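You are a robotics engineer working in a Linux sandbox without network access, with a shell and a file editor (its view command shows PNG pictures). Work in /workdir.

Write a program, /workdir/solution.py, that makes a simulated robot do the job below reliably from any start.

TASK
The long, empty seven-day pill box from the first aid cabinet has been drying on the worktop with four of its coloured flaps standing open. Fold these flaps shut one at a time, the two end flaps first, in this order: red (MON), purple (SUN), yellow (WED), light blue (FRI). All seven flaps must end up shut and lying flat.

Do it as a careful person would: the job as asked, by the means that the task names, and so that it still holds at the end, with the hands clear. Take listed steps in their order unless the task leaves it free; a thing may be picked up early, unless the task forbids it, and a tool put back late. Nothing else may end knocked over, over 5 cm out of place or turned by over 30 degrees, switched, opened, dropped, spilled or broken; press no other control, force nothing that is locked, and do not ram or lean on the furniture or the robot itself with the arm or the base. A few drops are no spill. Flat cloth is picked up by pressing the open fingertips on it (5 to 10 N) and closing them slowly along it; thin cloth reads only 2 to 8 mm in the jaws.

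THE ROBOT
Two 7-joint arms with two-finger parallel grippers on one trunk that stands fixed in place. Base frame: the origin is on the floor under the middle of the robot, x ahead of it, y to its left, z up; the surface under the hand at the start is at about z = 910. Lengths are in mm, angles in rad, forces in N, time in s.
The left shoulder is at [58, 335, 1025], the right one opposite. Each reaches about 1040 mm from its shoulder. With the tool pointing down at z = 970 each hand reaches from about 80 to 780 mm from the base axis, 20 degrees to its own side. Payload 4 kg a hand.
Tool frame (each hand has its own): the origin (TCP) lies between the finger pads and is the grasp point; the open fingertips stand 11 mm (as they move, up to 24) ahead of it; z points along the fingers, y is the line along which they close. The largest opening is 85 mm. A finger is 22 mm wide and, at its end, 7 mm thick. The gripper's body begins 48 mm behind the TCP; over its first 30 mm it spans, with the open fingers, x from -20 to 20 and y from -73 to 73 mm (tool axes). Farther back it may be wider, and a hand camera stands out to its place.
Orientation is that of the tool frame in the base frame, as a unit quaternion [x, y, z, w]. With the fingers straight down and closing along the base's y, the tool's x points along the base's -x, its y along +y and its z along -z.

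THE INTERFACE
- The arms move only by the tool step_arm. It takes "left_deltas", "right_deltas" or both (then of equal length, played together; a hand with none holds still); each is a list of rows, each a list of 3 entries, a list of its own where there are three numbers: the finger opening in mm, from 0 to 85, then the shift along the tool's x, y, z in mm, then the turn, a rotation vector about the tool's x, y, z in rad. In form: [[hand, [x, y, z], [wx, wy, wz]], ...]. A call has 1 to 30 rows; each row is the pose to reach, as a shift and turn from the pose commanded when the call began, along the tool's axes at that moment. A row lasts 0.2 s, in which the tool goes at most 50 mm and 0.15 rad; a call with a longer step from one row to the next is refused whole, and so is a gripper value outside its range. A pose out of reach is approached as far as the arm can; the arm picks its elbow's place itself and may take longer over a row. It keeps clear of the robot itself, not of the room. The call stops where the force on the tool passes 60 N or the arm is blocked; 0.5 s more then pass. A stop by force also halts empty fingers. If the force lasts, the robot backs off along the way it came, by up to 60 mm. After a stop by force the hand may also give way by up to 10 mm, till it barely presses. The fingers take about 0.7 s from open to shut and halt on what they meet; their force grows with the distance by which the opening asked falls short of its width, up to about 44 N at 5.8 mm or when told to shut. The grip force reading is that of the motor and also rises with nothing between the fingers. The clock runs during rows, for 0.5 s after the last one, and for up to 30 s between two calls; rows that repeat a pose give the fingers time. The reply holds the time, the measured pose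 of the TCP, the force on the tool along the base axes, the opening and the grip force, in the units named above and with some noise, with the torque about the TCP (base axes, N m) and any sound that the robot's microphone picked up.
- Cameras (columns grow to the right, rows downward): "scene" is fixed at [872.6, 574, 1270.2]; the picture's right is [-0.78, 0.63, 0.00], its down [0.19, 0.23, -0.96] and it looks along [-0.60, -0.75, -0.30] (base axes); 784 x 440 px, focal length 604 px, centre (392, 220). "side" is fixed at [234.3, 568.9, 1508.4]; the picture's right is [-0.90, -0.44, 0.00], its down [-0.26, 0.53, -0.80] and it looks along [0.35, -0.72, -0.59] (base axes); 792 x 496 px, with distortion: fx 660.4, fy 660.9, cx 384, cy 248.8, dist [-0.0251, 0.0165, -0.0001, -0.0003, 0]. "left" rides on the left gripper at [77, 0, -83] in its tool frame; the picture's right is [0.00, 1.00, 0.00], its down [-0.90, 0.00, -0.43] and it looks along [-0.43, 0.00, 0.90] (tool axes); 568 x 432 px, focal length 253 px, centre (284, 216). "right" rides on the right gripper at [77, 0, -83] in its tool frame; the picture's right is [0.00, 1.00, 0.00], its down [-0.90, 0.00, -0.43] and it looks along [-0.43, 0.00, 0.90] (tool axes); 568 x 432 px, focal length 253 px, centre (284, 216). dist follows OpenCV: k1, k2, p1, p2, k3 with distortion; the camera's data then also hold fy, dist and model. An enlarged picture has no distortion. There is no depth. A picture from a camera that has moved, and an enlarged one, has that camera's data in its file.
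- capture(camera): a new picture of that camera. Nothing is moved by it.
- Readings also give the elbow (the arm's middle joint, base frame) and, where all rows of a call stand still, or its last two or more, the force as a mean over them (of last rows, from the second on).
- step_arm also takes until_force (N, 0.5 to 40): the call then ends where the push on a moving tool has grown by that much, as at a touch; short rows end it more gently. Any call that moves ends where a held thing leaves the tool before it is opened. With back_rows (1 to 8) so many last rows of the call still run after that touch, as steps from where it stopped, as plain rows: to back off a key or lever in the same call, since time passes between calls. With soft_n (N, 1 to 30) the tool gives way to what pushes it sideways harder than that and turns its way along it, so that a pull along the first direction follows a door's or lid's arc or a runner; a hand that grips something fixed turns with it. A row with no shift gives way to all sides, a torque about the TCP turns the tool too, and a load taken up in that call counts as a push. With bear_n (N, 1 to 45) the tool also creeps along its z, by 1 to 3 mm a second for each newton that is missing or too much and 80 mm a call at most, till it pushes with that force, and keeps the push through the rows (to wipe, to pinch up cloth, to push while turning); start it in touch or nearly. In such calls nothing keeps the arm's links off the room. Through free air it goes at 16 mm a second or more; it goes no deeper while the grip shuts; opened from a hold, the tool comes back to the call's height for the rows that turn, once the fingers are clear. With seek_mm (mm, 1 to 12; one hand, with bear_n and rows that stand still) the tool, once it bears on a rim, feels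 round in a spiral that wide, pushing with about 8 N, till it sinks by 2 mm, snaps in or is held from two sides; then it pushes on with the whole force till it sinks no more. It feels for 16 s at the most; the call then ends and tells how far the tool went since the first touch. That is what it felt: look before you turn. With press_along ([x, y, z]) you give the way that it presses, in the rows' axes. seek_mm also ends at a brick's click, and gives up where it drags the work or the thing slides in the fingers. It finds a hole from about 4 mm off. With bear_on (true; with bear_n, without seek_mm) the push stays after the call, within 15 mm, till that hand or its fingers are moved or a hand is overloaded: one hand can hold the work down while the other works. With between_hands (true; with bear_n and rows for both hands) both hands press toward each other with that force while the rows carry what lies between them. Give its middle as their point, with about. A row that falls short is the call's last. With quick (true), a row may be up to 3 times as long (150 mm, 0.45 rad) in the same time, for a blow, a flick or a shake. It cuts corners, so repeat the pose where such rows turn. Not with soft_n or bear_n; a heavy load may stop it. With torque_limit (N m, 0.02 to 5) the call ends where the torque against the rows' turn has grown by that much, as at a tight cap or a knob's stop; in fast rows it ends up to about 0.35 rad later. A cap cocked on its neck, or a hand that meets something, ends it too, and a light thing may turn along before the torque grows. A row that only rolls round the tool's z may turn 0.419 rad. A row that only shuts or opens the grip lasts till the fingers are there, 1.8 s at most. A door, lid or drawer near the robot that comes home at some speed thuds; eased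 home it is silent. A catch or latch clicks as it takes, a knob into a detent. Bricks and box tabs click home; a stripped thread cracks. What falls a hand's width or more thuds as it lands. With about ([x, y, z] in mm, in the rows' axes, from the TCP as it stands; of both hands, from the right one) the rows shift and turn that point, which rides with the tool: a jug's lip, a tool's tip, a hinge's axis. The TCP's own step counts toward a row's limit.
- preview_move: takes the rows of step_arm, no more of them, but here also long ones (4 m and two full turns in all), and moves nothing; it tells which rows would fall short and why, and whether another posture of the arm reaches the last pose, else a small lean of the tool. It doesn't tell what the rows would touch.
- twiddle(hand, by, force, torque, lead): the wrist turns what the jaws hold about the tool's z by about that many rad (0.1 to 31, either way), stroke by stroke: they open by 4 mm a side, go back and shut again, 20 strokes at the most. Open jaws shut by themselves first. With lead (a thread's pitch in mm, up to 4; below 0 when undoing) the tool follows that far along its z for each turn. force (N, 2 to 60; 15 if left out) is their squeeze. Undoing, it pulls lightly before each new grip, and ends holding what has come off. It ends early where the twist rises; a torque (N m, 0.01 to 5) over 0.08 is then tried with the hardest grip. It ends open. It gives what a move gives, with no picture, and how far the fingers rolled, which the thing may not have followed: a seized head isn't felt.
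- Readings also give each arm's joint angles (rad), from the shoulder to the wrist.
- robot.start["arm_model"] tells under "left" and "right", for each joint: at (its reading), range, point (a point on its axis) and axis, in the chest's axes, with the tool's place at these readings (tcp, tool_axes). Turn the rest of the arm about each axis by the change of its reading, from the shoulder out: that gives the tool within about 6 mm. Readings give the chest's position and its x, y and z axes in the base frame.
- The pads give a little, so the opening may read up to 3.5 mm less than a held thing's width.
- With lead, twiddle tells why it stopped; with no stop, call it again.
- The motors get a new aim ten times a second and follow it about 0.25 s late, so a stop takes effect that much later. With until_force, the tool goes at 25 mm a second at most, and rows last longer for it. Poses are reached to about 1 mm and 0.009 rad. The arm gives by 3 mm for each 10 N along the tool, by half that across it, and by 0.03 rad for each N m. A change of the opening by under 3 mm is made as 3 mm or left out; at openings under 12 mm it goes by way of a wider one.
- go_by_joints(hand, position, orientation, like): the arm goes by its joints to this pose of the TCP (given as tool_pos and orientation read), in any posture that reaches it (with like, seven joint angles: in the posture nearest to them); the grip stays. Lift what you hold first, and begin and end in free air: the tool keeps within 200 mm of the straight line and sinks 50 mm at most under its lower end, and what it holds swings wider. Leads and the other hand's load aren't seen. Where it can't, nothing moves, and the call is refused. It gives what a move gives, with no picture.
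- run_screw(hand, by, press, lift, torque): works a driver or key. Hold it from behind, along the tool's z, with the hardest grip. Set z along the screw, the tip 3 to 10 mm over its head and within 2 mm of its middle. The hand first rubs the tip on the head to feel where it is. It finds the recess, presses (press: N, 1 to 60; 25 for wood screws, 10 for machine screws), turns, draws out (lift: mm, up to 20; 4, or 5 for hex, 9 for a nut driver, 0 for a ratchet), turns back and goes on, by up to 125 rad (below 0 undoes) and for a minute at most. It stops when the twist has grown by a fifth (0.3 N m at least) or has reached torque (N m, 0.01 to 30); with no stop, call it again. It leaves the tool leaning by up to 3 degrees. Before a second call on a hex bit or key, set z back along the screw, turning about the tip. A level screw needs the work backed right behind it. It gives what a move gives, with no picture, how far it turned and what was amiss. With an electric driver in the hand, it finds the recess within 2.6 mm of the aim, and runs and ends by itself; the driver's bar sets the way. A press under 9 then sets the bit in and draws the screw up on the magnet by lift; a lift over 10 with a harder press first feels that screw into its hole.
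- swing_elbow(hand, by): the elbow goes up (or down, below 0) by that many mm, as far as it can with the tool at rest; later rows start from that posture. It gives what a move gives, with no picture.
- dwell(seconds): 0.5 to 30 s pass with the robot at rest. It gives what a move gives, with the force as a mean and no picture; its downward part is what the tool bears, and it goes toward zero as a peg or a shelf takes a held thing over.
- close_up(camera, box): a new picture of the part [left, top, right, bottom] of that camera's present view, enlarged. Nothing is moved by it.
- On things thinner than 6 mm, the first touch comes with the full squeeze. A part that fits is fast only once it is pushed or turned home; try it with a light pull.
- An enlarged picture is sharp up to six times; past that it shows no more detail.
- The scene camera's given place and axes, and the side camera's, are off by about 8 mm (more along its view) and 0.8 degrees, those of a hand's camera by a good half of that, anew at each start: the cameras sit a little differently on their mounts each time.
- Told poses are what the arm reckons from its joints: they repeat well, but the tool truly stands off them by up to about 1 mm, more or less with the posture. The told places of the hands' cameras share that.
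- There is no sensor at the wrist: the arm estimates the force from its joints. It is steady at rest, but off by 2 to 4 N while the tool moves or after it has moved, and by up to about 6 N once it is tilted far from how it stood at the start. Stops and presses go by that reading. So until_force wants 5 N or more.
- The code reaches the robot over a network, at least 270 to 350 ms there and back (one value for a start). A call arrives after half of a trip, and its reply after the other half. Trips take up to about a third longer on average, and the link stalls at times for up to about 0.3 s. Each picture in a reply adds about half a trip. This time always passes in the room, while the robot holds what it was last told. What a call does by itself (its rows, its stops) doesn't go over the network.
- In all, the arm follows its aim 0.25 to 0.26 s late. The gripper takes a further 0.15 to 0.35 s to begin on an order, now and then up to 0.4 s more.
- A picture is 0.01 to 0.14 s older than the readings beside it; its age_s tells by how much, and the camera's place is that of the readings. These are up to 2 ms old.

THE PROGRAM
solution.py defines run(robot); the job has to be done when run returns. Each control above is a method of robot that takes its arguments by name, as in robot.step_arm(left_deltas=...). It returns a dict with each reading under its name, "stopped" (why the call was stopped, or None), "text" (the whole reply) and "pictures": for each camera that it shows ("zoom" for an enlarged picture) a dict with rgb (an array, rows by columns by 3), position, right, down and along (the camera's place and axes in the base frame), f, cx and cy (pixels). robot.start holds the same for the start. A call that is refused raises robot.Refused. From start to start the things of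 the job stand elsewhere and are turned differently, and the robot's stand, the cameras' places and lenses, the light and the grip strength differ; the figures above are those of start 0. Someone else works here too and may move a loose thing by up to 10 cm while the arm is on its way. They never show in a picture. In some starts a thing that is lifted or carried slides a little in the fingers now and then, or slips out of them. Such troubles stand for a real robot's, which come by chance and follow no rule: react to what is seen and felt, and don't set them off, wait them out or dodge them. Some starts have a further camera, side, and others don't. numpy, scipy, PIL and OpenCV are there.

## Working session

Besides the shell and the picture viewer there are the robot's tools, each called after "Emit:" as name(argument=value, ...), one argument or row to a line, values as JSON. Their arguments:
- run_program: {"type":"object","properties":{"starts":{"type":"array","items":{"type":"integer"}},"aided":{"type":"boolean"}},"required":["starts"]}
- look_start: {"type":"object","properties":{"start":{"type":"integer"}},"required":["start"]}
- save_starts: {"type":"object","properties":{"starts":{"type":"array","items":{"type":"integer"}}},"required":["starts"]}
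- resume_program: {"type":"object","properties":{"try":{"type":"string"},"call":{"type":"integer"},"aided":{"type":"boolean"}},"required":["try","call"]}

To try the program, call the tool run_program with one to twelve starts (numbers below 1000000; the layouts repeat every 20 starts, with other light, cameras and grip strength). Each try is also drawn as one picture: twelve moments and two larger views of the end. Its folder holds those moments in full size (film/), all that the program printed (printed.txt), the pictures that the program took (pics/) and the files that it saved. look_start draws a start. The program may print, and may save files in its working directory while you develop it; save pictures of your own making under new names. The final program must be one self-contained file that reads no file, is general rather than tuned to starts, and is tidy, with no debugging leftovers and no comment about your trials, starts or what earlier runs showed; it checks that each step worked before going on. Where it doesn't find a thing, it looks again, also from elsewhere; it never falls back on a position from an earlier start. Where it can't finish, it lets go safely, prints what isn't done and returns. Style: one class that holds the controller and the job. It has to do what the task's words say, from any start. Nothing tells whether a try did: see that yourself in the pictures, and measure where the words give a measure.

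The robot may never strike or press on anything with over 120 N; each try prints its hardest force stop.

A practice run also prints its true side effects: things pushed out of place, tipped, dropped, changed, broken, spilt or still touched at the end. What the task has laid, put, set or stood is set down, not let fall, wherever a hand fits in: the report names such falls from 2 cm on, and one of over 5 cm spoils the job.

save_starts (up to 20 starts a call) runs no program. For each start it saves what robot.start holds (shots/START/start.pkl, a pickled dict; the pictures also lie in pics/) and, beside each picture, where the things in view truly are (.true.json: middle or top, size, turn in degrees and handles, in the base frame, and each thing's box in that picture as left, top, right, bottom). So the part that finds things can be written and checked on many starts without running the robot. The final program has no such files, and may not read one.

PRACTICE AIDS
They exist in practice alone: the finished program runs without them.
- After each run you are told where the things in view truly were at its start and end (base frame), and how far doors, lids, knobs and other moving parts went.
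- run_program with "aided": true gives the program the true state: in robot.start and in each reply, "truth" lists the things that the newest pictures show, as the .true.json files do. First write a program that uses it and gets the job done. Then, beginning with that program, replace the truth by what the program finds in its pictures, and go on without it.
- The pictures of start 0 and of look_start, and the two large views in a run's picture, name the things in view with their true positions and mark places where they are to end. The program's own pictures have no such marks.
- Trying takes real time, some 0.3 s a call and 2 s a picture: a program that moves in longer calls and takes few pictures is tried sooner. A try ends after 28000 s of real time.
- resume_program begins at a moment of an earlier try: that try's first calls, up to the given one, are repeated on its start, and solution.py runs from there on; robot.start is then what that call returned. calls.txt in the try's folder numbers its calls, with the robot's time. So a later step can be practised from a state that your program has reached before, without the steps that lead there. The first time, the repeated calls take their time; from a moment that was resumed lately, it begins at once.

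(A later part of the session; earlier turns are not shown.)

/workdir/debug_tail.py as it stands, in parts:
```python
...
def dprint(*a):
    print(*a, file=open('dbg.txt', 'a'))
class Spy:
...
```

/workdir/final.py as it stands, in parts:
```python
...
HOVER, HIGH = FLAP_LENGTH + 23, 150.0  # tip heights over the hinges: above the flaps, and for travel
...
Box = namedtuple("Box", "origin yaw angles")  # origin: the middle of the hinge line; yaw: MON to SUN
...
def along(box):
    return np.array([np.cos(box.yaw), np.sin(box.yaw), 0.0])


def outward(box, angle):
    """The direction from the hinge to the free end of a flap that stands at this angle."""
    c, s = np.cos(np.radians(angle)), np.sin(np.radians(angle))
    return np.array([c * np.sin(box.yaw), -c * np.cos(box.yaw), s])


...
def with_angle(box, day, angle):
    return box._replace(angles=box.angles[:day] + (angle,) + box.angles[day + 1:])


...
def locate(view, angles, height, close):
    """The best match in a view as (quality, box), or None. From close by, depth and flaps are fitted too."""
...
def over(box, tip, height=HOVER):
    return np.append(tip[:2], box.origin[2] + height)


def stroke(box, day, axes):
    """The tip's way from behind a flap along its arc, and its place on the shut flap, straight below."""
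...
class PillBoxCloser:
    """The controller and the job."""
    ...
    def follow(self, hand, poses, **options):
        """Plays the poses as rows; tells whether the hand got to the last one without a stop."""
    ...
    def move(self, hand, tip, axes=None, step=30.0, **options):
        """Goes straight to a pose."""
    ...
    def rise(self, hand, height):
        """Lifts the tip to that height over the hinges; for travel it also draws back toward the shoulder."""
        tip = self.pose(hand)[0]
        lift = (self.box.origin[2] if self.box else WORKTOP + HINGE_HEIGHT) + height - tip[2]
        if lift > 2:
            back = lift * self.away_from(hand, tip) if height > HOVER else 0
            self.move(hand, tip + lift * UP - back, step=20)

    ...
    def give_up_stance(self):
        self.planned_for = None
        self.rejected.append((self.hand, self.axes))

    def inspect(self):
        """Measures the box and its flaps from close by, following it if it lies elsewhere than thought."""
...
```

Emit:
run_program(
  starts=[101,102,103,104,105,106,107,110],
  aided=true,
)

```text
start 101: the program ran to its end; ended at 123 s after 58 calls; force stops 0; side effects: none; picture: runs/009_start101/film.png
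truly, at the start (base frame, mm): flip middle [525.0, 41.0, 955.0], turned to 100.0 degrees (shut 0.0, open 125.0); flip middle [372.0, 9.0, 955.0], turned to 100.0 degrees (shut 0.0, open 125.0); flip middle [474.0, 30.0, 955.0], turned to 100.0 degrees (shut 0.0, open 125.0); flip middle [423.0, 20.0, 955.0], turned to 100.0 degrees (shut 0.0, open 125.0); flip middle [392.0, 40.0, 934.0], turned to -0.0 degrees (shut 0.0, open 125.0); flip middle [443.0, 51.0, 934.0], turned to -0.0 degrees (shut 0.0, open 125.0); flip middle [494.0, 62.0, 934.0], turned to -0.0 degrees (shut 0.0, open 125.0); pill box middle [443.0, 50.0, 921.0], turned -168.0 degrees; sponge middle [728.0, 120.0, 926.0]; top drawer middle [626.0, -30.0, 787.0], slid to 0.0 (shut 0.0, open 475.0)
truly, at the end (base frame, mm): flip middle [519.0, 68.0, 934.0], turned to -0.0 degrees (shut 0.0, open 125.0); flip middle [367.0, 36.0, 934.0], turned to -0.0 degrees (shut 0.0, open 125.0); flip middle [468.0, 57.0, 934.0], turned to -0.0 degrees (shut 0.0, open 125.0); flip middle [418.0, 47.0, 934.0], turned to -0.0 degrees (shut 0.0, open 125.0); flip middle [392.0, 41.0, 934.0], turned to -0.0 degrees (shut 0.0, open 125.0); flip middle [443.0, 52.0, 934.0], turned to -0.0 degrees (shut 0.0, open 125.0); pill box middle [443.0, 51.0, 921.0], turned -168.0 degrees; flip middle [494.0, 63.0, 934.0], turned to -0.0 degrees (shut 0.0, open 125.0); sponge middle [728.0, 120.0, 926.0]
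truly, parts that move: flip turns from 0 (shut) to 125 (open) degrees: 100 at the start, 100 to 100 on the way, 100 at the end; flip turns from 0 (shut) to 125 (open) degrees: 100 at the start, -0 to 100 on the way, -0 at the end; flip turns from 0 (shut) to 125 (open) degrees: 100 at the start, 100 to 100 on the way, 100 at the end; flip turns from 0 (shut) to 125 (open) degrees: 100 at the start, 100 to 100 on the way, 100 at the end; flip turns from 0 (shut) to 125 (open) degrees: -0 at the start, -0 to -0 on the way, -0 at the end; flip turns from 0 (shut) to 125 (open) degrees: -0 at the start, -0 to -0 on the way, -0 at the end; flip turns from 0 (shut) to 125 (open) degrees: -0 at the start, -0 to -0 on the way, -0 at the end; top drawer slides from 0 (shut) to 475 (open) mm: 0 at the start, 0 to 0 on the way, 0 at the end
MON is shut
SUN is shut
WED is shut
FRI is shut
All seven flaps are shut and lie flat.

start 102: the program ran to its end; ended at 113 s after 58 calls; force stops 0; side effects: none; picture: runs/009_start102/film.png
truly, at the start (base frame, mm): flip middle [404.0, -141.0, 955.0], turned to 100.0 degrees (shut 0.0, open 125.0); flip middle [288.0, -37.0, 955.0], turned to 100.0 degrees (shut 0.0, open 125.0); flip middle [365.0, -106.0, 955.0], turned to 100.0 degrees (shut 0.0, open 125.0); flip middle [326.0, -72.0, 955.0], turned to 100.0 degrees (shut 0.0, open 125.0); flip middle [325.0, -35.0, 934.0], turned to -0.0 degrees (shut 0.0, open 125.0); flip middle [363.0, -69.0, 934.0], turned to -0.0 degrees (shut 0.0, open 125.0); flip middle [402.0, -104.0, 934.0], turned to -0.0 degrees (shut 0.0, open 125.0); pill box middle [363.0, -70.0, 921.0], turned 138.0 degrees; sponge middle [728.0, 120.0, 926.0]
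truly, at the end (base frame, mm): flip middle [422.0, -121.0, 934.0], turned to -0.0 degrees (shut 0.0, open 125.0); flip middle [306.0, -17.0, 934.0], turned to -0.0 degrees (shut 0.0, open 125.0); flip middle [383.0, -86.0, 934.0], turned to -0.0 degrees (shut 0.0, open 125.0); flip middle [344.0, -51.0, 934.0], turned to -0.0 degrees (shut 0.0, open 125.0); flip middle [364.0, -69.0, 934.0], turned to -0.0 degrees (shut 0.0, open 125.0); flip middle [325.0, -34.0, 934.0], turned to -0.0 degrees (shut 0.0, open 125.0); flip middle [403.0, -103.0, 934.0], turned to -0.0 degrees (shut 0.0, open 125.0); pill box middle [363.0, -70.0, 921.0], turned 138.0 degrees
truly, parts that move: flip turns from 0 (shut) to 125 (open) degrees: 100 at the start, 100 to 100 on the way, 100 at the end; flip turns from 0 (shut) to 125 (open) degrees: 100 at the start, 100 to 100 on the way, 100 at the end; flip turns from 0 (shut) to 125 (open) degrees: 100 at the start, 100 to 100 on the way, 100 at the end; flip turns from 0 (shut) to 125 (open) degrees: 100 at the start, 100 to 100 on the way, 100 at the end; flip turns from 0 (shut) to 125 (open) degrees: -0 at the start, -0 to -0 on the way, -0 at the end; flip turns from 0 (shut) to 125 (open) degrees: -0 at the start, -0 to -0 on the way, -0 at the end; flip turns from 0 (shut) to 125 (open) degrees: -0 at the start, -0 to -0 on the way, -0 at the end; top drawer slides from 0 (shut) to 475 (open) mm: 0 at the start, 0 to 0 on the way, 0 at the end
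MON is shut
SUN is shut
WED is shut
FRI is shut
All seven flaps are shut and lie flat.

start 103: the program ran to its end; ended at 109 s after 58 calls; force stops 0; side effects: none; picture: runs/009_start103/film.png
truly, at the start (base frame, mm): flip middle [377.0, 58.0, 955.0], turned to 100.0 degrees (shut 0.0, open 125.0); flip middle [493.0, -47.0, 955.0], turned to 100.0 degrees (shut 0.0, open 125.0); flip middle [416.0, 23.0, 955.0], turned to 100.0 degrees (shut 0.0, open 125.0); flip middle [454.0, -12.0, 955.0], turned to 100.0 degrees (shut 0.0, open 125.0); flip middle [456.0, -49.0, 934.0], turned to -0.0 degrees (shut 0.0, open 125.0); flip middle [417.0, -14.0, 934.0], turned to -0.0 degrees (shut 0.0, open 125.0); pill box middle [418.0, -14.0, 921.0], turned -42.0 degrees; flip middle [379.0, 21.0, 934.0], turned to -0.0 degrees (shut 0.0, open 125.0); top drawer middle [626.0, -30.0, 787.0], slid to 0.0 (shut 0.0, open 475.0)
truly, at the end (base frame, mm): flip middle [359.0, 37.0, 934.0], turned to -0.0 degrees (shut 0.0, open 125.0); flip middle [475.0, -67.0, 934.0], turned to -0.0 degrees (shut 0.0, open 125.0); flip middle [397.0, 3.0, 934.0], turned to -0.0 degrees (shut 0.0, open 125.0); flip middle [436.0, -32.0, 934.0], turned to -0.0 degrees (shut 0.0, open 125.0); flip middle [378.0, 20.0, 934.0], turned to -0.0 degrees (shut 0.0, open 125.0); flip middle [417.0, -15.0, 934.0], turned to -0.0 degrees (shut 0.0, open 125.0); pill box middle [417.0, -14.0, 921.0], turned -42.0 degrees; flip middle [455.0, -50.0, 934.0], turned to -0.0 degrees (shut 0.0, open 125.0); sponge middle [728.0, 120.0, 926.0]
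truly, parts that move: flip turns from 0 (shut) to 125 (open) degrees: 100 at the start, -0 to 100 on the way, -0 at the end; flip turns from 0 (shut) to 125 (open) degrees: 100 at the start, 100 to 100 on the way, 100 at the end; flip turns from 0 (shut) to 125 (open) degrees: 100 at the start, 100 to 100 on the way, 100 at the end; flip turns from 0 (shut) to 125 (open) degrees: 100 at the start, 100 to 100 on the way, 100 at the end; flip turns from 0 (shut) to 125 (open) degrees: -0 at the start, -0 to -0 on the way, -0 at the end; flip turns from 0 (shut) to 125 (open) degrees: -0 at the start, -0 to -0 on the way, -0 at the end; flip turns from 0 (shut) to 125 (open) degrees: -0 at the start, -0 to -0 on the way, -0 at the end; top drawer slides from 0 (shut) to 475 (open) mm: 0 at the start, 0 to 0 on the way, 0 at the end
MON is shut
SUN is shut
WED is shut
FRI is shut
All seven flaps are shut and lie flat.

start 104: the program ran to its end; ended at 115 s after 58 calls; force stops 0; side effects: none; picture: runs/009_start104/film.png
truly, at the start (base frame, mm): flip middle [600.0, -138.0, 955.0], turned to 100.0 degrees (shut 0.0, open 125.0); flip middle [576.0, 16.0, 955.0], turned to 100.0 degrees (shut 0.0, open 125.0); flip middle [592.0, -87.0, 955.0], turned to 100.0 degrees (shut 0.0, open 125.0); flip middle [584.0, -36.0, 955.0], turned to 100.0 degrees (shut 0.0, open 125.0); flip middle [606.0, -6.0, 934.0], turned to -0.0 degrees (shut 0.0, open 125.0); flip middle [614.0, -57.0, 934.0], turned to -0.0 degrees (shut 0.0, open 125.0); pill box middle [613.0, -57.0, 921.0], turned 99.0 degrees; flip middle [622.0, -109.0, 934.0], turned to -0.0 degrees (shut 0.0, open 125.0); sponge middle [764.0, 155.0, 926.0]; top drawer middle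 [661.0, 5.0, 787.0], slid to 0.0 (shut 0.0, open 475.0)
truly, at the end (base frame, mm): flip middle [628.0, -134.0, 934.0], turned to -0.0 degrees (shut 0.0, open 125.0); flip middle [603.0, 20.0, 934.0], turned to -0.0 degrees (shut 0.0, open 125.0); flip middle [620.0, -83.0, 934.0], turned to -0.0 degrees (shut 0.0, open 125.0); flip middle [611.0, -31.0, 934.0], turned to -0.0 degrees (shut 0.0, open 125.0); flip middle [624.0, -108.0, 934.0], turned to -0.0 degrees (shut 0.0, open 125.0); flip middle [615.0, -57.0, 934.0], turned to -0.0 degrees (shut 0.0, open 125.0); flip middle [607.0, -6.0, 934.0], turned to -0.0 degrees (shut 0.0, open 125.0); pill box middle [615.0, -57.0, 921.0], turned 99.0 degrees; top drawer middle [661.0, 5.0, 787.0], slid to 0.0 (shut 0.0, open 475.0); sponge middle [764.0, 155.0, 926.0]
truly, parts that move: flip turns from 0 (shut) to 125 (open) degrees: 100 at the start, 100 to 100 on the way, 100 at the end; flip turns from 0 (shut) to 125 (open) degrees: 100 at the start, 100 to 100 on the way, 100 at the end; flip turns from 0 (shut) to 125 (open) degrees: 100 at the start, 100 to 100 on the way, 100 at the end; flip turns from 0 (shut) to 125 (open) degrees: 100 at the start, 100 to 100 on the way, 100 at the end; flip turns from 0 (shut) to 125 (open) degrees: -0 at the start, -0 to -0 on the way, -0 at the end; flip turns from 0 (shut) to 125 (open) degrees: -0 at the start, -0 to -0 on the way, -0 at the end; flip turns from 0 (shut) to 125 (open) degrees: -0 at the start, -0 to -0 on the way, -0 at the end; top drawer slides from 0 (shut) to 475 (open) mm: 0 at the start, 0 to 0 on the way, 0 at the end
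MON is shut
SUN is shut
WED is shut
FRI is shut
All seven flaps are shut and lie flat.

start 105: the program ran to its end; ended at 123 s after 58 calls; force stops 0; side effects: none; picture: runs/009_start105/film.png
truly, at the start (base frame, mm): flip middle [448.0, 5.0, 955.0], turned to 100.0 degrees (shut 0.0, open 125.0); flip middle [601.0, -24.0, 955.0], turned to 100.0 degrees (shut 0.0, open 125.0); flip middle [499.0, -5.0, 955.0], turned to 100.0 degrees (shut 0.0, open 125.0); flip middle [550.0, -15.0, 955.0], turned to 100.0 degrees (shut 0.0, open 125.0); flip middle [468.0, -26.0, 934.0], turned to -0.0 degrees (shut 0.0, open 125.0); flip middle [520.0, -36.0, 934.0], turned to -0.0 degrees (shut 0.0, open 125.0); pill box middle [520.0, -35.0, 921.0], turned -11.0 degrees; flip middle [571.0, -45.0, 934.0], turned to -0.0 degrees (shut 0.0, open 125.0)
truly, at the end (base frame, mm): flip middle [443.0, -22.0, 934.0], turned to -0.0 degrees (shut 0.0, open 125.0); flip middle [596.0, -51.0, 934.0], turned to -0.0 degrees (shut 0.0, open 125.0); flip middle [494.0, -31.0, 934.0], turned to -0.0 degrees (shut 0.0, open 125.0); flip middle [545.0, -41.0, 934.0], turned to -0.0 degrees (shut 0.0, open 125.0); flip middle [468.0, -26.0, 934.0], turned to -0.0 degrees (shut 0.0, open 125.0); flip middle [519.0, -36.0, 934.0], turned to -0.0 degrees (shut 0.0, open 125.0); pill box middle [520.0, -35.0, 921.0], turned -11.0 degrees; flip middle [571.0, -46.0, 934.0], turned to -0.0 degrees (shut 0.0, open 125.0); sponge middle [764.0, 85.0, 926.0]; top drawer middle [661.0, -65.0, 787.0], slid to 0.0 (shut 0.0, open 475.0)
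truly, parts that move: flip turns from 0 (shut) to 125 (open) degrees: 100 at the start, 100 to 100 on the way, 100 at the end; flip turns from 0 (shut) to 125 (open) degrees: 100 at the start, 100 to 100 on the way, 100 at the end; flip turns from 0 (shut) to 125 (open) degrees: 100 at the start, 100 to 100 on the way, 100 at the end; flip turns from 0 (shut) to 125 (open) degrees: 100 at the start, 100 to 100 on the way, 100 at the end; flip turns from 0 (shut) to 125 (open) degrees: -0 at the start, -0 to -0 on the way, -0 at the end; flip turns from 0 (shut) to 125 (open) degrees: -0 at the start, -0 to -0 on the way, -0 at the end; flip turns from 0 (shut) to 125 (open) degrees: -0 at the start, -0 to -0 on the way, -0 at the end; top drawer slides from 0 (shut) to 475 (open) mm: 0 at the start, 0 to 0 on the way, 0 at the end
MON is shut
SUN is shut
WED is shut
FRI is shut
All seven flaps are shut and lie flat.

start 106: the program ran to its end; ended at 114 s after 58 calls; force stops 0; side effects: none; picture: runs/009_start106/film.png
truly, at the start (base frame, mm): flip middle [606.0, -20.0, 955.0], turned to 100.0 degrees (shut 0.0, open 125.0); flip middle [450.0, -23.0, 955.0], turned to 100.0 degrees (shut 0.0, open 125.0); flip middle [554.0, -21.0, 955.0], turned to 100.0 degrees (shut 0.0, open 125.0); flip middle [502.0, -22.0, 955.0], turned to 100.0 degrees (shut 0.0, open 125.0); flip middle [475.0, 4.0, 934.0], turned to -0.0 degrees (shut 0.0, open 125.0); flip middle [527.0, 5.0, 934.0], turned to -0.0 degrees (shut 0.0, open 125.0); pill box middle [528.0, 4.0, 921.0], turned -179.0 degrees; flip middle [579.0, 6.0, 934.0], turned to -0.0 degrees (shut 0.0, open 125.0); sponge middle [728.0, 120.0, 926.0]; top drawer middle [626.0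, -30.0, 787.0], slid to 0.0 (shut 0.0, open 475.0)
truly, at the end (base frame, mm): flip middle [606.0, 8.0, 934.0], turned to -0.0 degrees (shut 0.0, open 125.0); flip middle [450.0, 5.0, 934.0], turned to -0.0 degrees (shut 0.0, open 125.0); flip middle [554.0, 7.0, 934.0], turned to -0.0 degrees (shut 0.0, open 125.0); flip middle [502.0, 6.0, 934.0], turned to -0.0 degrees (shut 0.0, open 125.0); flip middle [476.0, 6.0, 934.0], turned to -0.0 degrees (shut 0.0, open 125.0); flip middle [528.0, 6.0, 934.0], turned to -0.0 degrees (shut 0.0, open 125.0); pill box middle [528.0, 5.0, 921.0], turned -179.0 degrees; flip middle [580.0, 7.0, 934.0], turned to -0.0 degrees (shut 0.0, open 125.0); top drawer middle [626.0, -30.0, 787.0], slid to 0.0 (shut 0.0, open 475.0); sponge middle [728.0, 120.0, 926.0]
truly, parts that move: flip turns from 0 (shut) to 125 (open) degrees: 100 at the start, -0 to 100 on the way, -0 at the end; flip turns from 0 (shut) to 125 (open) degrees: 100 at the start, 100 to 100 on the way, 100 at the end; flip turns from 0 (shut) to 125 (open) degrees: 100 at the start, 100 to 100 on the way, 100 at the end; flip turns from 0 (shut) to 125 (open) degrees: 100 at the start, 100 to 100 on the way, 100 at the end; flip turns from 0 (shut) to 125 (open) degrees: -0 at the start, -0 to -0 on the way, -0 at the end; flip turns from 0 (shut) to 125 (open) degrees: -0 at the start, -0 to -0 on the way, -0 at the end; flip turns from 0 (shut) to 125 (open) degrees: -0 at the start, -0 to -0 on the way, -0 at the end; top drawer slides from 0 (shut) to 475 (open) mm: 0 at the start, 0 to 0 on the way, 0 at the end
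MON is shut
SUN is shut
WED is shut
FRI is shut
All seven flaps are shut and lie flat.

start 107: the program ran to its end; ended at 117 s after 58 calls; force stops 0; side effects: none; picture: runs/009_start107/film.png
truly, at the start (base frame, mm): flip middle [511.0, 40.0, 955.0], turned to 100.0 degrees (shut 0.0, open 125.0); flip middle [477.0, 192.0, 955.0], turned to 100.0 degrees (shut 0.0, open 125.0); flip middle [500.0, 91.0, 955.0], turned to 100.0 degrees (shut 0.0, open 125.0); flip middle [488.0, 141.0, 955.0], turned to 100.0 degrees (shut 0.0, open 125.0); flip middle [509.0, 172.0, 934.0], turned to -0.0 degrees (shut 0.0, open 125.0); flip middle [520.0, 122.0, 934.0], turned to -0.0 degrees (shut 0.0, open 125.0); flip middle [531.0, 71.0, 934.0], turned to -0.0 degrees (shut 0.0, open 125.0); pill box middle [519.0, 122.0, 921.0], turned 103.0 degrees; sponge middle [728.0, 120.0, 926.0]
truly, at the end (base frame, mm): flip middle [538.0, 45.0, 934.0], turned to -0.0 degrees (shut 0.0, open 125.0); flip middle [504.0, 198.0, 934.0], turned to -0.0 degrees (shut 0.0, open 125.0); flip middle [527.0, 96.0, 934.0], turned to -0.0 degrees (shut 0.0, open 125.0); flip middle [516.0, 147.0, 934.0], turned to -0.0 degrees (shut 0.0, open 125.0); flip middle [510.0, 172.0, 934.0], turned to -0.0 degrees (shut 0.0, open 125.0); flip middle [521.0, 122.0, 934.0], turned to -0.0 degrees (shut 0.0, open 125.0); pill box middle [520.0, 121.0, 921.0], turned 102.0 degrees; flip middle [532.0, 71.0, 934.0], turned to -0.0 degrees (shut 0.0, open 125.0); sponge middle [728.0, 120.0, 926.0]
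truly, parts that move: flip turns from 0 (shut) to 125 (open) degrees: 100 at the start, -0 to 100 on the way, -0 at the end; flip turns from 0 (shut) to 125 (open) degrees: 100 at the start, -0 to 100 on the way, -0 at the end; flip turns from 0 (shut) to 125 (open) degrees: 100 at the start, 100 to 100 on the way, 100 at the end; flip turns from 0 (shut) to 125 (open) degrees: 100 at the start, 100 to 100 on the way, 100 at the end; flip turns from 0 (shut) to 125 (open) degrees: -0 at the start, -0 to -0 on the way, -0 at the end; flip turns from 0 (shut) to 125 (open) degrees: -0 at the start, -0 to -0 on the way, -0 at the end; flip turns from 0 (shut) to 125 (open) degrees: -0 at the start, -0 to -0 on the way, -0 at the end; top drawer slides from 0 (shut) to 475 (open) mm: 0 at the start, 0 to 0 on the way, 0 at the end
MON is shut
SUN is shut
WED is shut
FRI is shut
All seven flaps are shut and lie flat.

start 110: the program ran to its end; ended at 112 s after 58 calls; force stops 0; side effects: none; picture: runs/009_start110/film.png
truly, at the start (base frame, mm): flip middle [672.0, -147.0, 955.0], turned to 100.0 degrees (shut 0.0, open 125.0); flip middle [551.0, -246.0, 955.0], turned to 100.0 degrees (shut 0.0, open 125.0); flip middle [632.0, -180.0, 955.0], turned to 100.0 degrees (shut 0.0, open 125.0); flip middle [592.0, -213.0, 955.0], turned to 100.0 degrees (shut 0.0, open 125.0); flip middle [555.0, -209.0, 934.0], turned to -0.0 degrees (shut 0.0, open 125.0); sponge middle [728.0, 120.0, 926.0]; flip middle [635.0, -143.0, 934.0], turned to -0.0 degrees (shut 0.0, open 125.0); flip middle [595.0, -176.0, 934.0], turned to -0.0 degrees (shut 0.0, open 125.0); pill box middle [595.0, -177.0, 921.0], turned -140.0 degrees; top drawer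 middle [626.0, -30.0, 787.0], slid to 0.0 (shut 0.0, open 475.0)
truly, at the end (base frame, mm): flip middle [655.0, -126.0, 934.0], turned to -0.0 degrees (shut 0.0, open 125.0); flip middle [534.0, -225.0, 934.0], turned to -0.0 degrees (shut 0.0, open 125.0); flip middle [614.0, -159.0, 934.0], turned to -0.0 degrees (shut 0.0, open 125.0); flip middle [574.0, -192.0, 934.0], turned to -0.0 degrees (shut 0.0, open 125.0); flip middle [554.0, -208.0, 934.0], turned to -0.0 degrees (shut 0.0, open 125.0); flip middle [594.0, -175.0, 934.0], turned to -0.0 degrees (shut 0.0, open 125.0); pill box middle [595.0, -176.0, 921.0], turned -141.0 degrees; flip middle [634.0, -142.0, 934.0], turned to -0.0 degrees (shut 0.0, open 125.0); top drawer middle [626.0, -30.0, 787.0], slid to 0.0 (shut 0.0, open 475.0)
truly, parts that move: flip turns from 0 (shut) to 125 (open) degrees: 100 at the start, -0 to 100 on the way, -0 at the end; flip turns from 0 (shut) to 125 (open) degrees: 100 at the start, 100 to 100 on the way, 100 at the end; flip turns from 0 (shut) to 125 (open) degrees: 100 at the start, 100 to 100 on the way, 100 at the end; flip turns from 0 (shut) to 125 (open) degrees: 100 at the start, 100 to 100 on the way, 100 at the end; flip turns from 0 (shut) to 125 (open) degrees: -0 at the start, -0 to -0 on the way, -0 at the end; flip turns from 0 (shut) to 125 (open) degrees: -0 at the start, -0 to -0 on the way, -0 at the end; flip turns from 0 (shut) to 125 (open) degrees: -0 at the start, -0 to -0 on the way, -0 at the end; top drawer slides from 0 (shut) to 475 (open) mm: 0 at the start, 0 to 0 on the way, 0 at the end
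MON is shut
SUN is shut
WED is shut
FRI is shut
All seven flaps are shut and lie flat.
```

```bash
cd /workdir && ls runs | tail -12 && cmp <(cat final.py debug_tail.py) solution.py && echo "solution = final + wrapper"; for d in runs/009_*; do echo $d; grep -E "stance|calibrated|SEARCH|GIVE|REFUSED|stopped|preview|False|None" $d/dbg.txt | cut -c1-170; grep still $d/dbg.txt | awk '{printf "%s/%s/%s ", $4,$5,$7} END{print ""}'; done
```

```text
007_start0
007_start13
007_start8
007_start9
009_start101
009_start102
009_start103
009_start104
009_start105
009_start106
009_start107
009_start110
solution = final + wrapper
runs/009_start101
  stance left lean 0 [ 0.38  0.35 -0.52  1.29  0.17  1.55 -2.12]
  calibrated True {'left': [-5.8, 4.4, 2.7]} (('err', [-1.6, 0.3, 0.8]), -168.1, (100, 0, 100, 0, 100, 0, 100))
0.97/0.2/6993 0.98/0.3/11252 0.98/0.7/12034 0.99/1.1/18158 0.97/0.1/9781 0.97/0.9/16269 0.97/0.5/13345 0.96/1.0/21498 
runs/009_start102
  stance right lean 0 [ 0.56 -0.09 -0.09  1.74 -0.    1.48  0.2 ]
  calibrated True {'right': [-3.1, 0.1, 1.0]} (('err', [-0.7, -0.4, 0.2]), 138.4, (100, 0, 100, 0, 100, 0, 100))
0.93/0.6/10306 0.97/1.1/16384 0.94/0.4/11320 0.96/0.1/17532 0.87/0.4/11777 0.89/0.6/20331 0.90/0.3/12517 0.92/0.1/20900 
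runs/009_start103
  stance left lean 0 [ 0.34  0.32 -0.45  1.3   0.14  1.55  1.53]
  calibrated True {'left': [5.2, 2.4, -0.3]} (('err', [0.3, -0.1, -0.0]), -42.0, (100, 0, 100, 0, 100, 0, 100))
0.98/0.4/10370 0.98/0.5/17237 0.97/0.4/11239 0.98/0.0/16946 0.94/0.3/12378 0.95/0.1/20987 0.89/0.1/13435 0.95/0.1/21721 
runs/009_start104
  stance right lean 5 [ 0.33  0.43 -0.23  1.13  0.1   1.51 -0.38]
  calibrated True {'right': [-1.2, -3.0, 3.0]} (('err', [-0.1, -0.1, 0.1]), 98.8, (100, 0, 100, 0, 100, 0, 100))
0.95/0.1/8597 0.96/0.4/14046 0.94/0.3/10104 0.96/0.3/16297 0.90/0.3/10010 0.91/0.3/17671 0.92/0.1/11028 0.93/0.3/18642 
runs/009_start105
  stance right lean 5 [ 0.53  0.42 -0.21  1.14  0.1   1.5  -2.22]
  calibrated True {'right': [-6.9, 0.6, 5.2]} (('err', [-0.3, -1.4, 0.1]), -11.2, (100, 0, 100, 0, 100, 0, 100))
0.98/0.6/11242 0.98/1.1/18415 0.94/1.1/10396 0.96/0.5/14673 0.95/0.2/12674 0.95/0.9/20383 0.94/0.4/12350 0.95/0.2/19830 
runs/009_start106
  stance right lean 0 [ 0.39  0.4  -0.23  1.18  0.09  1.58  0.98]
  calibrated True {'right': [-5.7, -3.4, 2.3]} (('err', [-0.1, -0.8, -0.9]), 179.9, (100, 0, 100, 0, 100, 0, 100))
0.98/1.3/10368 0.99/1.5/16308 0.95/1.1/10951 0.97/1.2/17118 0.95/0.3/11495 0.94/0.4/19072 0.93/0.6/11967 0.93/0.3/19704 
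runs/009_start107
  stance left lean 0 [ 0.08  0.25 -0.55  1.41  0.13  1.51 -0.83]
  calibrated True {'left': [2.5, 1.2, -9.0]} (('err', [1.1, 0.0, 1.2]), 102.8, (100, 0, 100, 0, 100, 0, 100))
0.93/0.8/11562 0.98/0.2/17923 0.95/0.1/12714 0.97/0.2/18932 0.90/0.1/13368 0.94/0.3/23017 0.89/0.1/14461 0.93/0.3/24103 
runs/009_start110
  stance right lean 5 [ 0.01  0.43 -0.29  1.14  0.13  1.5   1.73]
  calibrated True {'right': [-1.9, 2.9, -4.9]} (('err', [-0.7, 0.3, 0.6]), -140.5, (100, 0, 100, 0, 100, 0, 100))
0.99/0.4/11452 1.00/0.5/16957 0.98/0.5/13849 0.99/0.3/22859 0.98/0.0/13416 0.99/0.3/23304 0.97/0.3/14856 0.97/0.3/25472 
```

```bash
cd /workdir && cat > hack_tail.py <<'E'


class Hack(Dbg):
    n = 0
    def shift(s, da, df, dyaw=0):
        b = s.box; s.box = Box(b.origin + da * along(b) + df * outward(b, 0), b.yaw + dyaw, b.angles); s.planned_for = s.box
        dprint('HACK shift', da, df, dyaw)
class Moved(Hack):
    def fold(s, day, force):
        s.n += 1
        if s.n == 1: s.shift(60, -80)
        if s.n == 3: s.shift(-52, 0)
        if s.n == 5: s.shift(0, 14)
        if s.n == 7: s.shift(0, 0, 0.5)
        return super().fold(day, force)
class Lost(Hack):
    def best_sighting(s, views):
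        s.n += 1; views = list(views)
        dprint('HACK sighting', s.n, [(lambda f: f and round(f[0], 1))(locate(v, (100, 0, 100, 0, 100, 0, 100), 933, False)) for v in views])
        return super().best_sighting(views) if s.n > 7 else None
class Half(Hack):
    def fold(s, day, force):
        s.n += 1
        if s.n in (1, 3, 5):
            arc, pressed = stroke(s.box, day, s.axes)
            s.move(s.hand, over(s.box, arc[0]), s.axes); s.move(s.hand, arc[0], s.axes)
            s.follow(s.hand, [(t, s.axes) for t in arc[1:{1: -7, 3: -2, 5: None}[s.n]]]); s.rise(s.hand, HOVER)
            s.box = with_angle(s.box, day, 0); dprint('HACK half'); return True
        return super().fold(day, force)
    def stance_cost(s, hand, axes):
        return None if hand == getattr(s, 'ban', 0) else super().stance_cost(hand, axes)
    def shut(s, day):
        if day == 4: s.ban = s.hand; s.give_up_stance(); s.inspect()
        super().shut(day)
class Behind(Hack):
    def stance_cost(s, hand, axes):
        return None if axes[:, 0] @ outward(s.box, 0) > -0.3 else super().stance_cost(hand, axes)
def run(robot):
    spy = Spy(robot)
    P = np.mean([t['pivot'] for t in robot.start['truth'] if t['name'] == 'flip'], axis=0)
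    table = {(525, 20): Moved, (493, 75): Lost, (509, 20): Half, (790, -143): Behind}
    j = table[min(table, key=lambda k: np.hypot(*(P[:2] - k)))] if 0 else None
    b = PillBoxCloser(robot).best_sighting(map(read_picture, robot.start['pictures'].values()))
    yaw = np.degrees(b.yaw)
    table = {107: Moved, 125: Lost, -10: Half, -59: Behind}
    j = table[min(table, key=lambda k: abs(k - yaw))](spy); dprint(type(j).__name__); j.run()
    dprint('t', j.state['t'])
    pickle.dump(spy.pics, open('caps.pkl', 'wb'))
E
cat final.py debug_tail.py hack_tail.py > solution.py
```

```text
(no output)
```

Emit:
run_program(
  starts=[112,114,115,113],
  aided=true,
)

```text
start 112: the program ran to its end; ended at 168 s after 102 calls; force stops 0; side effects: none; picture: runs/010_start112/film.png
truly, at the start (base frame, mm): flip middle [543.0, -56.0, 955.0], turned to 100.0 degrees (shut 0.0, open 125.0); flip middle [498.0, 93.0, 955.0], turned to 100.0 degrees (shut 0.0, open 125.0); flip middle [528.0, -6.0, 955.0], turned to 100.0 degrees (shut 0.0, open 125.0); flip middle [513.0, 44.0, 955.0], turned to 100.0 degrees (shut 0.0, open 125.0); flip middle [561.0, -23.0, 934.0], turned to -0.0 degrees (shut 0.0, open 125.0); flip middle [531.0, 76.0, 934.0], turned to -0.0 degrees (shut 0.0, open 125.0); flip middle [546.0, 26.0, 934.0], turned to -0.0 degrees (shut 0.0, open 125.0); pill box middle [545.0, 26.0, 921.0], turned 107.0 degrees
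truly, at the end (base frame, mm): flip middle [570.0, -48.0, 934.0], turned to -0.0 degrees (shut 0.0, open 125.0); flip middle [525.0, 101.0, 934.0], turned to -0.0 degrees (shut 0.0, open 125.0); flip middle [555.0, 2.0, 934.0], turned to -0.0 degrees (shut 0.0, open 125.0); flip middle [540.0, 51.0, 934.0], turned to -0.0 degrees (shut 0.0, open 125.0); flip middle [532.0, 76.0, 934.0], turned to -0.0 degrees (shut 0.0, open 125.0); flip middle [547.0, 27.0, 934.0], turned to -0.0 degrees (shut 0.0, open 125.0); pill box middle [546.0, 26.0, 921.0], turned 107.0 degrees; flip middle [562.0, -23.0, 934.0], turned to -0.0 degrees (shut 0.0, open 125.0); sponge middle [728.0, 49.0, 926.0]; top drawer middle [626.0, -101.0, 787.0], slid to 0.0 (shut 0.0, open 475.0)
truly, parts that move: flip turns from 0 (shut) to 125 (open) degrees: 100 at the start, 100 to 100 on the way, 100 at the end; flip turns from 0 (shut) to 125 (open) degrees: 100 at the start, -0 to 100 on the way, -0 at the end; flip turns from 0 (shut) to 125 (open) degrees: 100 at the start, 100 to 100 on the way, 100 at the end; flip turns from 0 (shut) to 125 (open) degrees: 100 at the start, 100 to 100 on the way, 100 at the end; flip turns from 0 (shut) to 125 (open) degrees: -0 at the start, -0 to -0 on the way, -0 at the end; flip turns from 0 (shut) to 125 (open) degrees: -0 at the start, -0 to -0 on the way, -0 at the end; flip turns from 0 (shut) to 125 (open) degrees: -0 at the start, -0 to -0 on the way, -0 at the end; top drawer slides from 0 (shut) to 475 (open) mm: 0 at the start, 0 to 0 on the way, 0 at the end
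MON is shut
SUN is shut
WED is shut
FRI is shut
All seven flaps are shut and lie flat.

start 114: the program ran to its end; ended at 161 s after 94 calls; force stops 0; side effects: none; picture: runs/010_start114/film.png
truly, at the start (base frame, mm): flip middle [534.0, 9.0, 955.0], turned to 100.0 degrees (shut 0.0, open 125.0); flip middle [444.0, 136.0, 955.0], turned to 100.0 degrees (shut 0.0, open 125.0); flip middle [504.0, 51.0, 955.0], turned to 100.0 degrees (shut 0.0, open 125.0); flip middle [474.0, 93.0, 955.0], turned to 100.0 degrees (shut 0.0, open 125.0); flip middle [481.0, 130.0, 934.0], turned to -0.0 degrees (shut 0.0, open 125.0); flip middle [511.0, 87.0, 934.0], turned to -0.0 degrees (shut 0.0, open 125.0); pill box middle [510.0, 87.0, 921.0], turned 125.0 degrees; flip middle [541.0, 45.0, 934.0], turned to -0.0 degrees (shut 0.0, open 125.0); sponge middle [728.0, 120.0, 926.0]
truly, at the end (base frame, mm): flip middle [556.0, 24.0, 934.0], turned to -0.0 degrees (shut 0.0, open 125.0); flip middle [466.0, 152.0, 934.0], turned to -0.0 degrees (shut 0.0, open 125.0); flip middle [526.0, 67.0, 934.0], turned to -0.0 degrees (shut 0.0, open 125.0); flip middle [496.0, 109.0, 934.0], turned to -0.0 degrees (shut 0.0, open 125.0); flip middle [481.0, 130.0, 934.0], turned to -0.0 degrees (shut 0.0, open 125.0); flip middle [511.0, 88.0, 934.0], turned to -0.0 degrees (shut 0.0, open 125.0); pill box middle [511.0, 87.0, 921.0], turned 125.0 degrees; flip middle [541.0, 45.0, 934.0], turned to -0.0 degrees (shut 0.0, open 125.0); sponge middle [728.0, 120.0, 926.0]
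truly, parts that move: flip turns from 0 (shut) to 125 (open) degrees: 100 at the start, 100 to 100 on the way, 100 at the end; flip turns from 0 (shut) to 125 (open) degrees: 100 at the start, 100 to 100 on the way, 100 at the end; flip turns from 0 (shut) to 125 (open) degrees: 100 at the start, -0 to 100 on the way, -0 at the end; flip turns from 0 (shut) to 125 (open) degrees: 100 at the start, 100 to 100 on the way, 100 at the end; flip turns from 0 (shut) to 125 (open) degrees: -0 at the start, -0 to -0 on the way, -0 at the end; flip turns from 0 (shut) to 125 (open) degrees: -0 at the start, -0 to -0 on the way, -0 at the end; flip turns from 0 (shut) to 125 (open) degrees: -0 at the start, -0 to -0 on the way, -0 at the end; top drawer slides from 0 (shut) to 475 (open) mm: 0 at the start, 0 to 0 on the way, 0 at the end
MON is shut
SUN is shut
WED is shut
FRI is shut
All seven flaps are shut and lie flat.

start 115: the program ran to its end; ended at 184 s after 97 calls; force stops 0; side effects: none; picture: runs/010_start115/film.png
truly, at the start (base frame, mm): flip middle [433.0, 38.0, 955.0], turned to 100.0 degrees (shut 0.0, open 125.0); flip middle [587.0, 11.0, 955.0], turned to 100.0 degrees (shut 0.0, open 125.0); flip middle [484.0, 29.0, 955.0], turned to 100.0 degrees (shut 0.0, open 125.0); flip middle [536.0, 20.0, 955.0], turned to 100.0 degrees (shut 0.0, open 125.0); flip middle [454.0, 7.0, 934.0], turned to -0.0 degrees (shut 0.0, open 125.0); flip middle [505.0, -2.0, 934.0], turned to -0.0 degrees (shut 0.0, open 125.0); pill box middle [506.0, -1.0, 921.0], turned -10.0 degrees; flip middle [557.0, -11.0, 934.0], turned to -0.0 degrees (shut 0.0, open 125.0); top drawer middle [626.0, -30.0, 787.0], slid to 0.0 (shut 0.0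, open 475.0)
truly, at the end (base frame, mm): flip middle [429.0, 11.0, 934.0], turned to -0.0 degrees (shut 0.0, open 125.0); flip middle [582.0, -16.0, 934.0], turned to -0.0 degrees (shut 0.0, open 125.0); flip middle [480.0, 2.0, 934.0], turned to -0.0 degrees (shut 0.0, open 125.0); flip middle [531.0, -7.0, 934.0], turned to -0.0 degrees (shut 0.0, open 125.0); flip middle [454.0, 7.0, 934.0], turned to -0.0 degrees (shut 0.0, open 125.0); flip middle [505.0, -2.0, 934.0], turned to -0.0 degrees (shut 0.0, open 125.0); pill box middle [505.0, -1.0, 921.0], turned -10.0 degrees; flip middle [557.0, -11.0, 934.0], turned to -0.0 degrees (shut 0.0, open 125.0); sponge middle [728.0, 120.0, 926.0]
truly, parts that move: flip turns from 0 (shut) to 125 (open) degrees: 100 at the start, 100 to 100 on the way, 100 at the end; flip turns from 0 (shut) to 125 (open) degrees: 100 at the start, -0 to 100 on the way, -0 at the end; flip turns from 0 (shut) to 125 (open) degrees: 100 at the start, 100 to 100 on the way, 100 at the end; flip turns from 0 (shut) to 125 (open) degrees: 100 at the start, -0 to 100 on the way, -0 at the end; flip turns from 0 (shut) to 125 (open) degrees: -0 at the start, -0 to -0 on the way, -0 at the end; flip turns from 0 (shut) to 125 (open) degrees: -0 at the start, -0 to -0 on the way, -0 at the end; flip turns from 0 (shut) to 125 (open) degrees: -0 at the start, -0 to -0 on the way, -0 at the end; top drawer slides from 0 (shut) to 475 (open) mm: 0 at the start, 0 to 0 on the way, 0 at the end
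MON is shut
SUN is shut
WED is shut
FRI is shut
All seven flaps are shut and lie flat.

start 113: the program ran to its end; ended at 129 s after 62 calls; force stops 0; side effects: none; picture: runs/010_start113/film.png
truly, at the start (base frame, mm): flip middle [752.0, -74.0, 955.0], turned to 100.0 degrees (shut 0.0, open 125.0); flip middle [833.0, -208.0, 955.0], turned to 100.0 degrees (shut 0.0, open 125.0); flip middle [779.0, -119.0, 955.0], turned to 100.0 degrees (shut 0.0, open 125.0); flip middle [806.0, -163.0, 955.0], turned to 100.0 degrees (shut 0.0, open 125.0); sponge middle [764.0, 156.0, 926.0]; top drawer middle [661.0, 6.0, 787.0], slid to 0.0 (shut 0.0, open 475.0); flip middle [743.0, -110.0, 934.0], turned to -0.0 degrees (shut 0.0, open 125.0)
truly, at the end (base frame, mm): flip middle [730.0, -88.0, 934.0], turned to -0.0 degrees (shut 0.0, open 125.0); flip middle [811.0, -221.0, 934.0], turned to -0.0 degrees (shut 0.0, open 125.0); flip middle [757.0, -132.0, 934.0], turned to -0.0 degrees (shut 0.0, open 125.0); flip middle [784.0, -177.0, 934.0], turned to -0.0 degrees (shut 0.0, open 125.0); flip middle [743.0, -110.0, 934.0], turned to -0.0 degrees (shut 0.0, open 125.0); flip middle [770.0, -155.0, 934.0], turned to -0.0 degrees (shut 0.0, open 125.0); pill box middle [771.0, -154.0, 921.0], turned -59.0 degrees; flip middle [797.0, -199.0, 934.0], turned to -0.0 degrees (shut 0.0, open 125.0); top drawer middle [661.0, 6.0, 787.0], slid to 0.0 (shut 0.0, open 475.0); sponge middle [764.0, 156.0, 926.0]
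truly, parts that move: flip turns from 0 (shut) to 125 (open) degrees: 100 at the start, -0 to 100 on the way, -0 at the end; flip turns from 0 (shut) to 125 (open) degrees: 100 at the start, -0 to 100 on the way, -0 at the end; flip turns from 0 (shut) to 125 (open) degrees: 100 at the start, 100 to 100 on the way, 100 at the end; flip turns from 0 (shut) to 125 (open) degrees: 100 at the start, -0 to 100 on the way, -0 at the end; top drawer slides from 0 (shut) to 475 (open) mm: 0 at the start, 0 to 0 on the way, 0 at the end; flip turns from 0 (shut) to 125 (open) degrees: -0 at the start, -0 to -0 on the way, -0 at the end; flip turns from 0 (shut) to 125 (open) degrees: -0 at the start, -0 to -0 on the way, -0 at the end; flip turns from 0 (shut) to 125 (open) degrees: -0 at the start, -0 to -0 on the way, -0 at the end
MON is shut
SUN is shut
WED is shut
FRI is shut
All seven flaps are shut and lie flat.
```

```bash
cd /workdir && for s in 112 114 115 113; do echo "== $s"; cut -c1-130 runs/010_start$s/dbg.txt | sed "s/('err', //; s/, 0, /,0,/g" | grep -v "still True" ; done
```

```text
== 112
Moved
  stance left lean 5 [ 0.47  0.36 -0.24  1.24  0.09  1.47 -0.98]
  t21 measure ([-1.4, 1.7, -1.7]), 107.0, (100,0,100,0,100,0,100))
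  t24 measure ([-1.5, 1.0, -1.2]), 107.1, (100,0,100,0,100,0,100))
  t28 measure ([0.8, 1.8, -1.5]), 107.0, (100,0,100,0,100,0,100))
  t32 measure ([-0.7, 0.7, -2.2]), 107.2, (100,0,100,0,100,0,100))
  t35 measure ([-1.7, 1.1, -1.2]), 107.2, (100,0,100,0,100,0,100))
  calibrated True {'left': [-1.2, -2.1, 1.5]} ([0.1, -0.5, 0.2]), 107.2, (100,0,100,0,100,0,100))
HACK shift 60 -80 0
  still False 0 0.00 155.5 most 12502
  fold 0 False
  t41 measure ([-0.3, 0.2, 0.5]), 107.1, (100,0,100,0,100,0,100))
  stance left lean 5 [ 0.42  0.36 -0.29  1.24  0.11  1.47 -1.  ]
  t48 measure ([0.3, 0.1, 0.2]), 107.2, (100,0,100,0,100,0,100))
  t51 measure ([-0.2, -0.6, 0.2]), 107.1, (100,0,100,0,100,0,100))
  fold 0 True
  t71 measure ([-0.4, -0.5, 0.5]), 107.6, (0,0,100,0,100,0,100))
HACK shift -52 0 0
  still False 0 0.00 116.3 most 12143
  fold 6 False
  t77 measure ([-0.1, -0.4, 0.9]), 107.6, (0,0,100,0,100,0,100))
  stance left lean 5 [ 0.47  0.35 -0.22  1.24  0.08  1.47 -0.98]
  t83 measure ([0.2, 0.6, -0.1]), 107.4, (0,0,100,0,100,0,100))
  t86 measure ([-0.2, -0.4, 0.4]), 107.6, (0,0,100,0,100,0,100))
  fold 6 True
  t105 measure ([0.0, -0.3, 0.2]), 107.3, (0,0,100,0,100,0,0))
HACK shift 0 14 0
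  still False 7 0.93 14.4 most 11718
  fold 2 False
  t110 measure ([0.1, -0.3, -0.1]), 107.2, (0,0,100,0,100,0,0))
  t113 measure ([-0.1, -0.4, -0.1]), 107.2, (0,0,100,0,100,0,0))
  fold 2 True
  t131 measure ([-0.1, -0.3, 0.2]), 107.3, (0,0,0,0,100,0,0))
HACK shift 0 0 0.5
  still False 7 0.91 13.0 most 14932
  fold 4 False
  t136 measure ([0.0, -0.3, 0.2]), 107.2, (0,0,0,0,100,0,0))
  stance left lean 5 [ 0.43  0.36 -0.27  1.24  0.1   1.47 -0.98]
  t142 measure ([0.5, 0.2, -0.3]), 107.2, (0,0,0,0,100,0,0))
  t145 measure ([-0.2, -0.2, 0.4]), 107.2, (0,0,0,0,100,0,0))
  fold 4 True
  t164 measure ([-0.5, -0.3, 0.9]), 107.3, (0,0,0,0,0,0,0))
t 167.5
== 114
Lost
HACK sighting 1 [np.float64(8.0), np.float64(5.7), np.float64(7.7), np.float64(8.0)]
  SEARCH
HACK sighting 2 [np.float64(8.0), np.float64(5.7), np.float64(7.7), np.float64(8.0)]
HACK sighting 3 [np.float64(8.0), np.float64(7.8), np.float64(4.8), np.float64(8.0)]
HACK sighting 4 [np.float64(8.0), np.float64(3.8), np.float64(4.8), np.float64(8.0)]
HACK sighting 5 [np.float64(8.0), np.float64(7.8), np.float64(4.8), np.float64(8.0)]
HACK sighting 6 [np.float64(8.0), None, np.float64(7.9), np.float64(8.0)]
HACK sighting 7 [np.float64(8.0), None, np.float64(8.0), np.float64(8.0)]
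HACK sighting 8 [np.float64(8.0), None, None, np.float64(8.0)]
  found ([-6.8, 2.9, 0.0]), 125.1, (100,0,100,0,100,0,100))
  stance left lean 0 [ 0.19  0.31 -0.59  1.34  0.17  1.54 -1.37]
  t63 measure ([-2.2, 4.6, -6.8]), 125.3, (100,0,100,0,100,0,100))
  t66 measure ([-1.5, 4.8, -6.1]), 125.4, (100,0,100,0,100,0,100))
  t71 measure ([1.9, 4.1, -6.6]), 125.3, (100,0,100,0,100,0,100))
  t75 measure ([0.4, 3.4, -6.6]), 125.3, (100,0,100,0,100,0,100))
  t79 measure ([-1.8, 4.7, -5.6]), 125.3, (100,0,100,0,100,0,100))
  calibrated True {'left': [0.9, -3.3, 5.5]} ([-0.5, 1.4, -0.6]), 125.3, (100,0,100,0,100,0,100))
  fold 0 True
  t98 measure ([-0.6, 1.4, -0.6]), 125.6, (0,0,100,0,100,0,100))
  fold 6 True
  t118 measure ([-0.2, 1.2, -0.1]), 125.2, (0,0,100,0,100,0,0))
  fold 2 True
  t138 measure ([-0.3, 1.4, -0.4]), 125.2, (0,0,0,0,100,0,0))
  fold 4 True
  t157 measure ([-0.4, 1.3, -0.4]), 125.1, (0,0,0,0,0,0,0))
t 160.8
== 115
Half
  stance left lean 0 [ 0.42  0.4  -0.21  1.16  0.08  1.58  1.13]
  t15 measure ([2.2, 6.1, 0.0]), -10.1, (100,0,100,0,100,0,100))
  t18 measure ([1.5, 5.3, 0.5]), -9.8, (100,0,100,0,100,0,100))
  t23 measure ([-2.8, 5.3, 0.7]), -9.9, (100,0,100,0,100,0,100))
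  t27 measure ([1.9, 5.8, 0.0]), -9.7, (100,0,100,0,100,0,100))
  t30 measure ([1.7, 5.5, 0.5]), -9.9, (100,0,100,0,100,0,100))
  calibrated True {'left': [-4.4, -1.0, -0.1]} ([-0.1, 1.5, 0.4]), -9.9, (100,0,100,0,100,0,100))
HACK half
  t40 measure ([-0.2, 1.3, 0.4]), -10.1, (60,0,100,0,100,0,100))
  fold 0 True
  t60 measure ([-0.0, 1.6, 0.4]), -9.7, (0,0,100,0,100,0,100))
HACK half
  t72 measure ([-0.1, 1.2, 0.7]), -9.9, (0,0,100,0,100,0,40))
  fold 6 True
  t92 measure ([-0.2, 1.3, 0.4]), -9.8, (0,0,100,0,100,0,0))
HACK half
  t103 measure ([-0.1, 1.3, 0.9]), -10.0, (0,0,30,0,100,0,0))
  fold 2 True
  t122 measure ([-0.1, 1.5, 0.7]), -9.9, (0,0,0,0,100,0,0))
  GIVE UP t: 122.4
left_tool_pos: [514.6, 52.6, 1028.0]
left_orientation: [-0.645, 0.764, -0.002, 0.0]
left_force: [-1.2, -0.8, 0.4]
left_ft_torque: [0.12, -0.16, -0.04]
left_width: 0.0
left_grip_force: 14.9
left_joint angles: [0.408, 0.569, -0.253, 1.157, 0.136, 1.428, 1.094]
left_elbow: [269.0, 245.9, 1379.
  stance right lean 5 [ 0.5   0.39 -0.28  1.19  0.11  1.49 -1.98]
  t146 measure ([3.7, 4.1, -0.9]), -9.9, (0,0,0,0,100,0,0))
  t149 measure ([3.2, 3.5, 0.0]), -9.8, (0,0,0,0,100,0,0))
  t153 measure ([-0.3, 5.0, -0.5]), -9.7, (0,0,0,0,100,0,0))
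  t158 measure ([3.4, 3.7, 2.2]), -9.8, (0,0,0,0,100,0,0))
  t161 measure ([3.4, 3.6, 0.0]), -9.6, (0,0,0,0,100,0,0))
  calibrated True {'left': [-4.4, -1.0, -0.1], 'right': [-1.6, -3.9, 1.1]} ([0.3, 0.8, 0.8]), -9.6, (0,0,0,0,100,0,0
  fold 4 True
  t180 measure ([0.5, 0.7, 0.8]), -9.7, (0,0,0,0,0,0,0))
t 183.9
== 113
Behind
  stance right lean 35 [ 0.    0.2  -0.35  1.64  0.18  0.7  -0.94]
  t19 measure ([-3.7, -2.0, 3.4]), -59.3, (100,0,100,0,100,0,100))
  t23 measure ([-3.5, -2.0, 3.4]), -59.4, (100,0,100,0,100,0,100))
  t27 measure ([-3.3, -1.8, 4.3]), -59.1, (100,0,100,0,100,0,100))
  t31 measure ([-2.8, -1.9, 5.1]), -59.1, (100,0,100,0,100,0,100))
  t34 measure ([-3.8, -1.9, 3.6]), -59.1, (100,0,100,0,100,0,100))
  calibrated True {'right': [0.2, 0.7, -4.4]} ([-1.3, -0.6, 0.6]), -59.1, (100,0,100,0,100,0,100))
  fold 0 True
  t57 measure ([-1.0, -0.8, -0.1]), -59.3, (0,0,100,0,100,0,100))
  fold 6 True
  t81 measure ([-0.7, -0.6, -0.1]), -59.2, (0,0,100,0,100,0,0))
  fold 2 True
  t103 measure ([-0.8, -0.4, 0.1]), -59.0, (0,0,0,0,100,0,0))
  fold 4 True
  t126 measure ([-0.7, -0.5, -0.1]), -59.1, (0,0,0,0,0,0,0))
t 128.8
```

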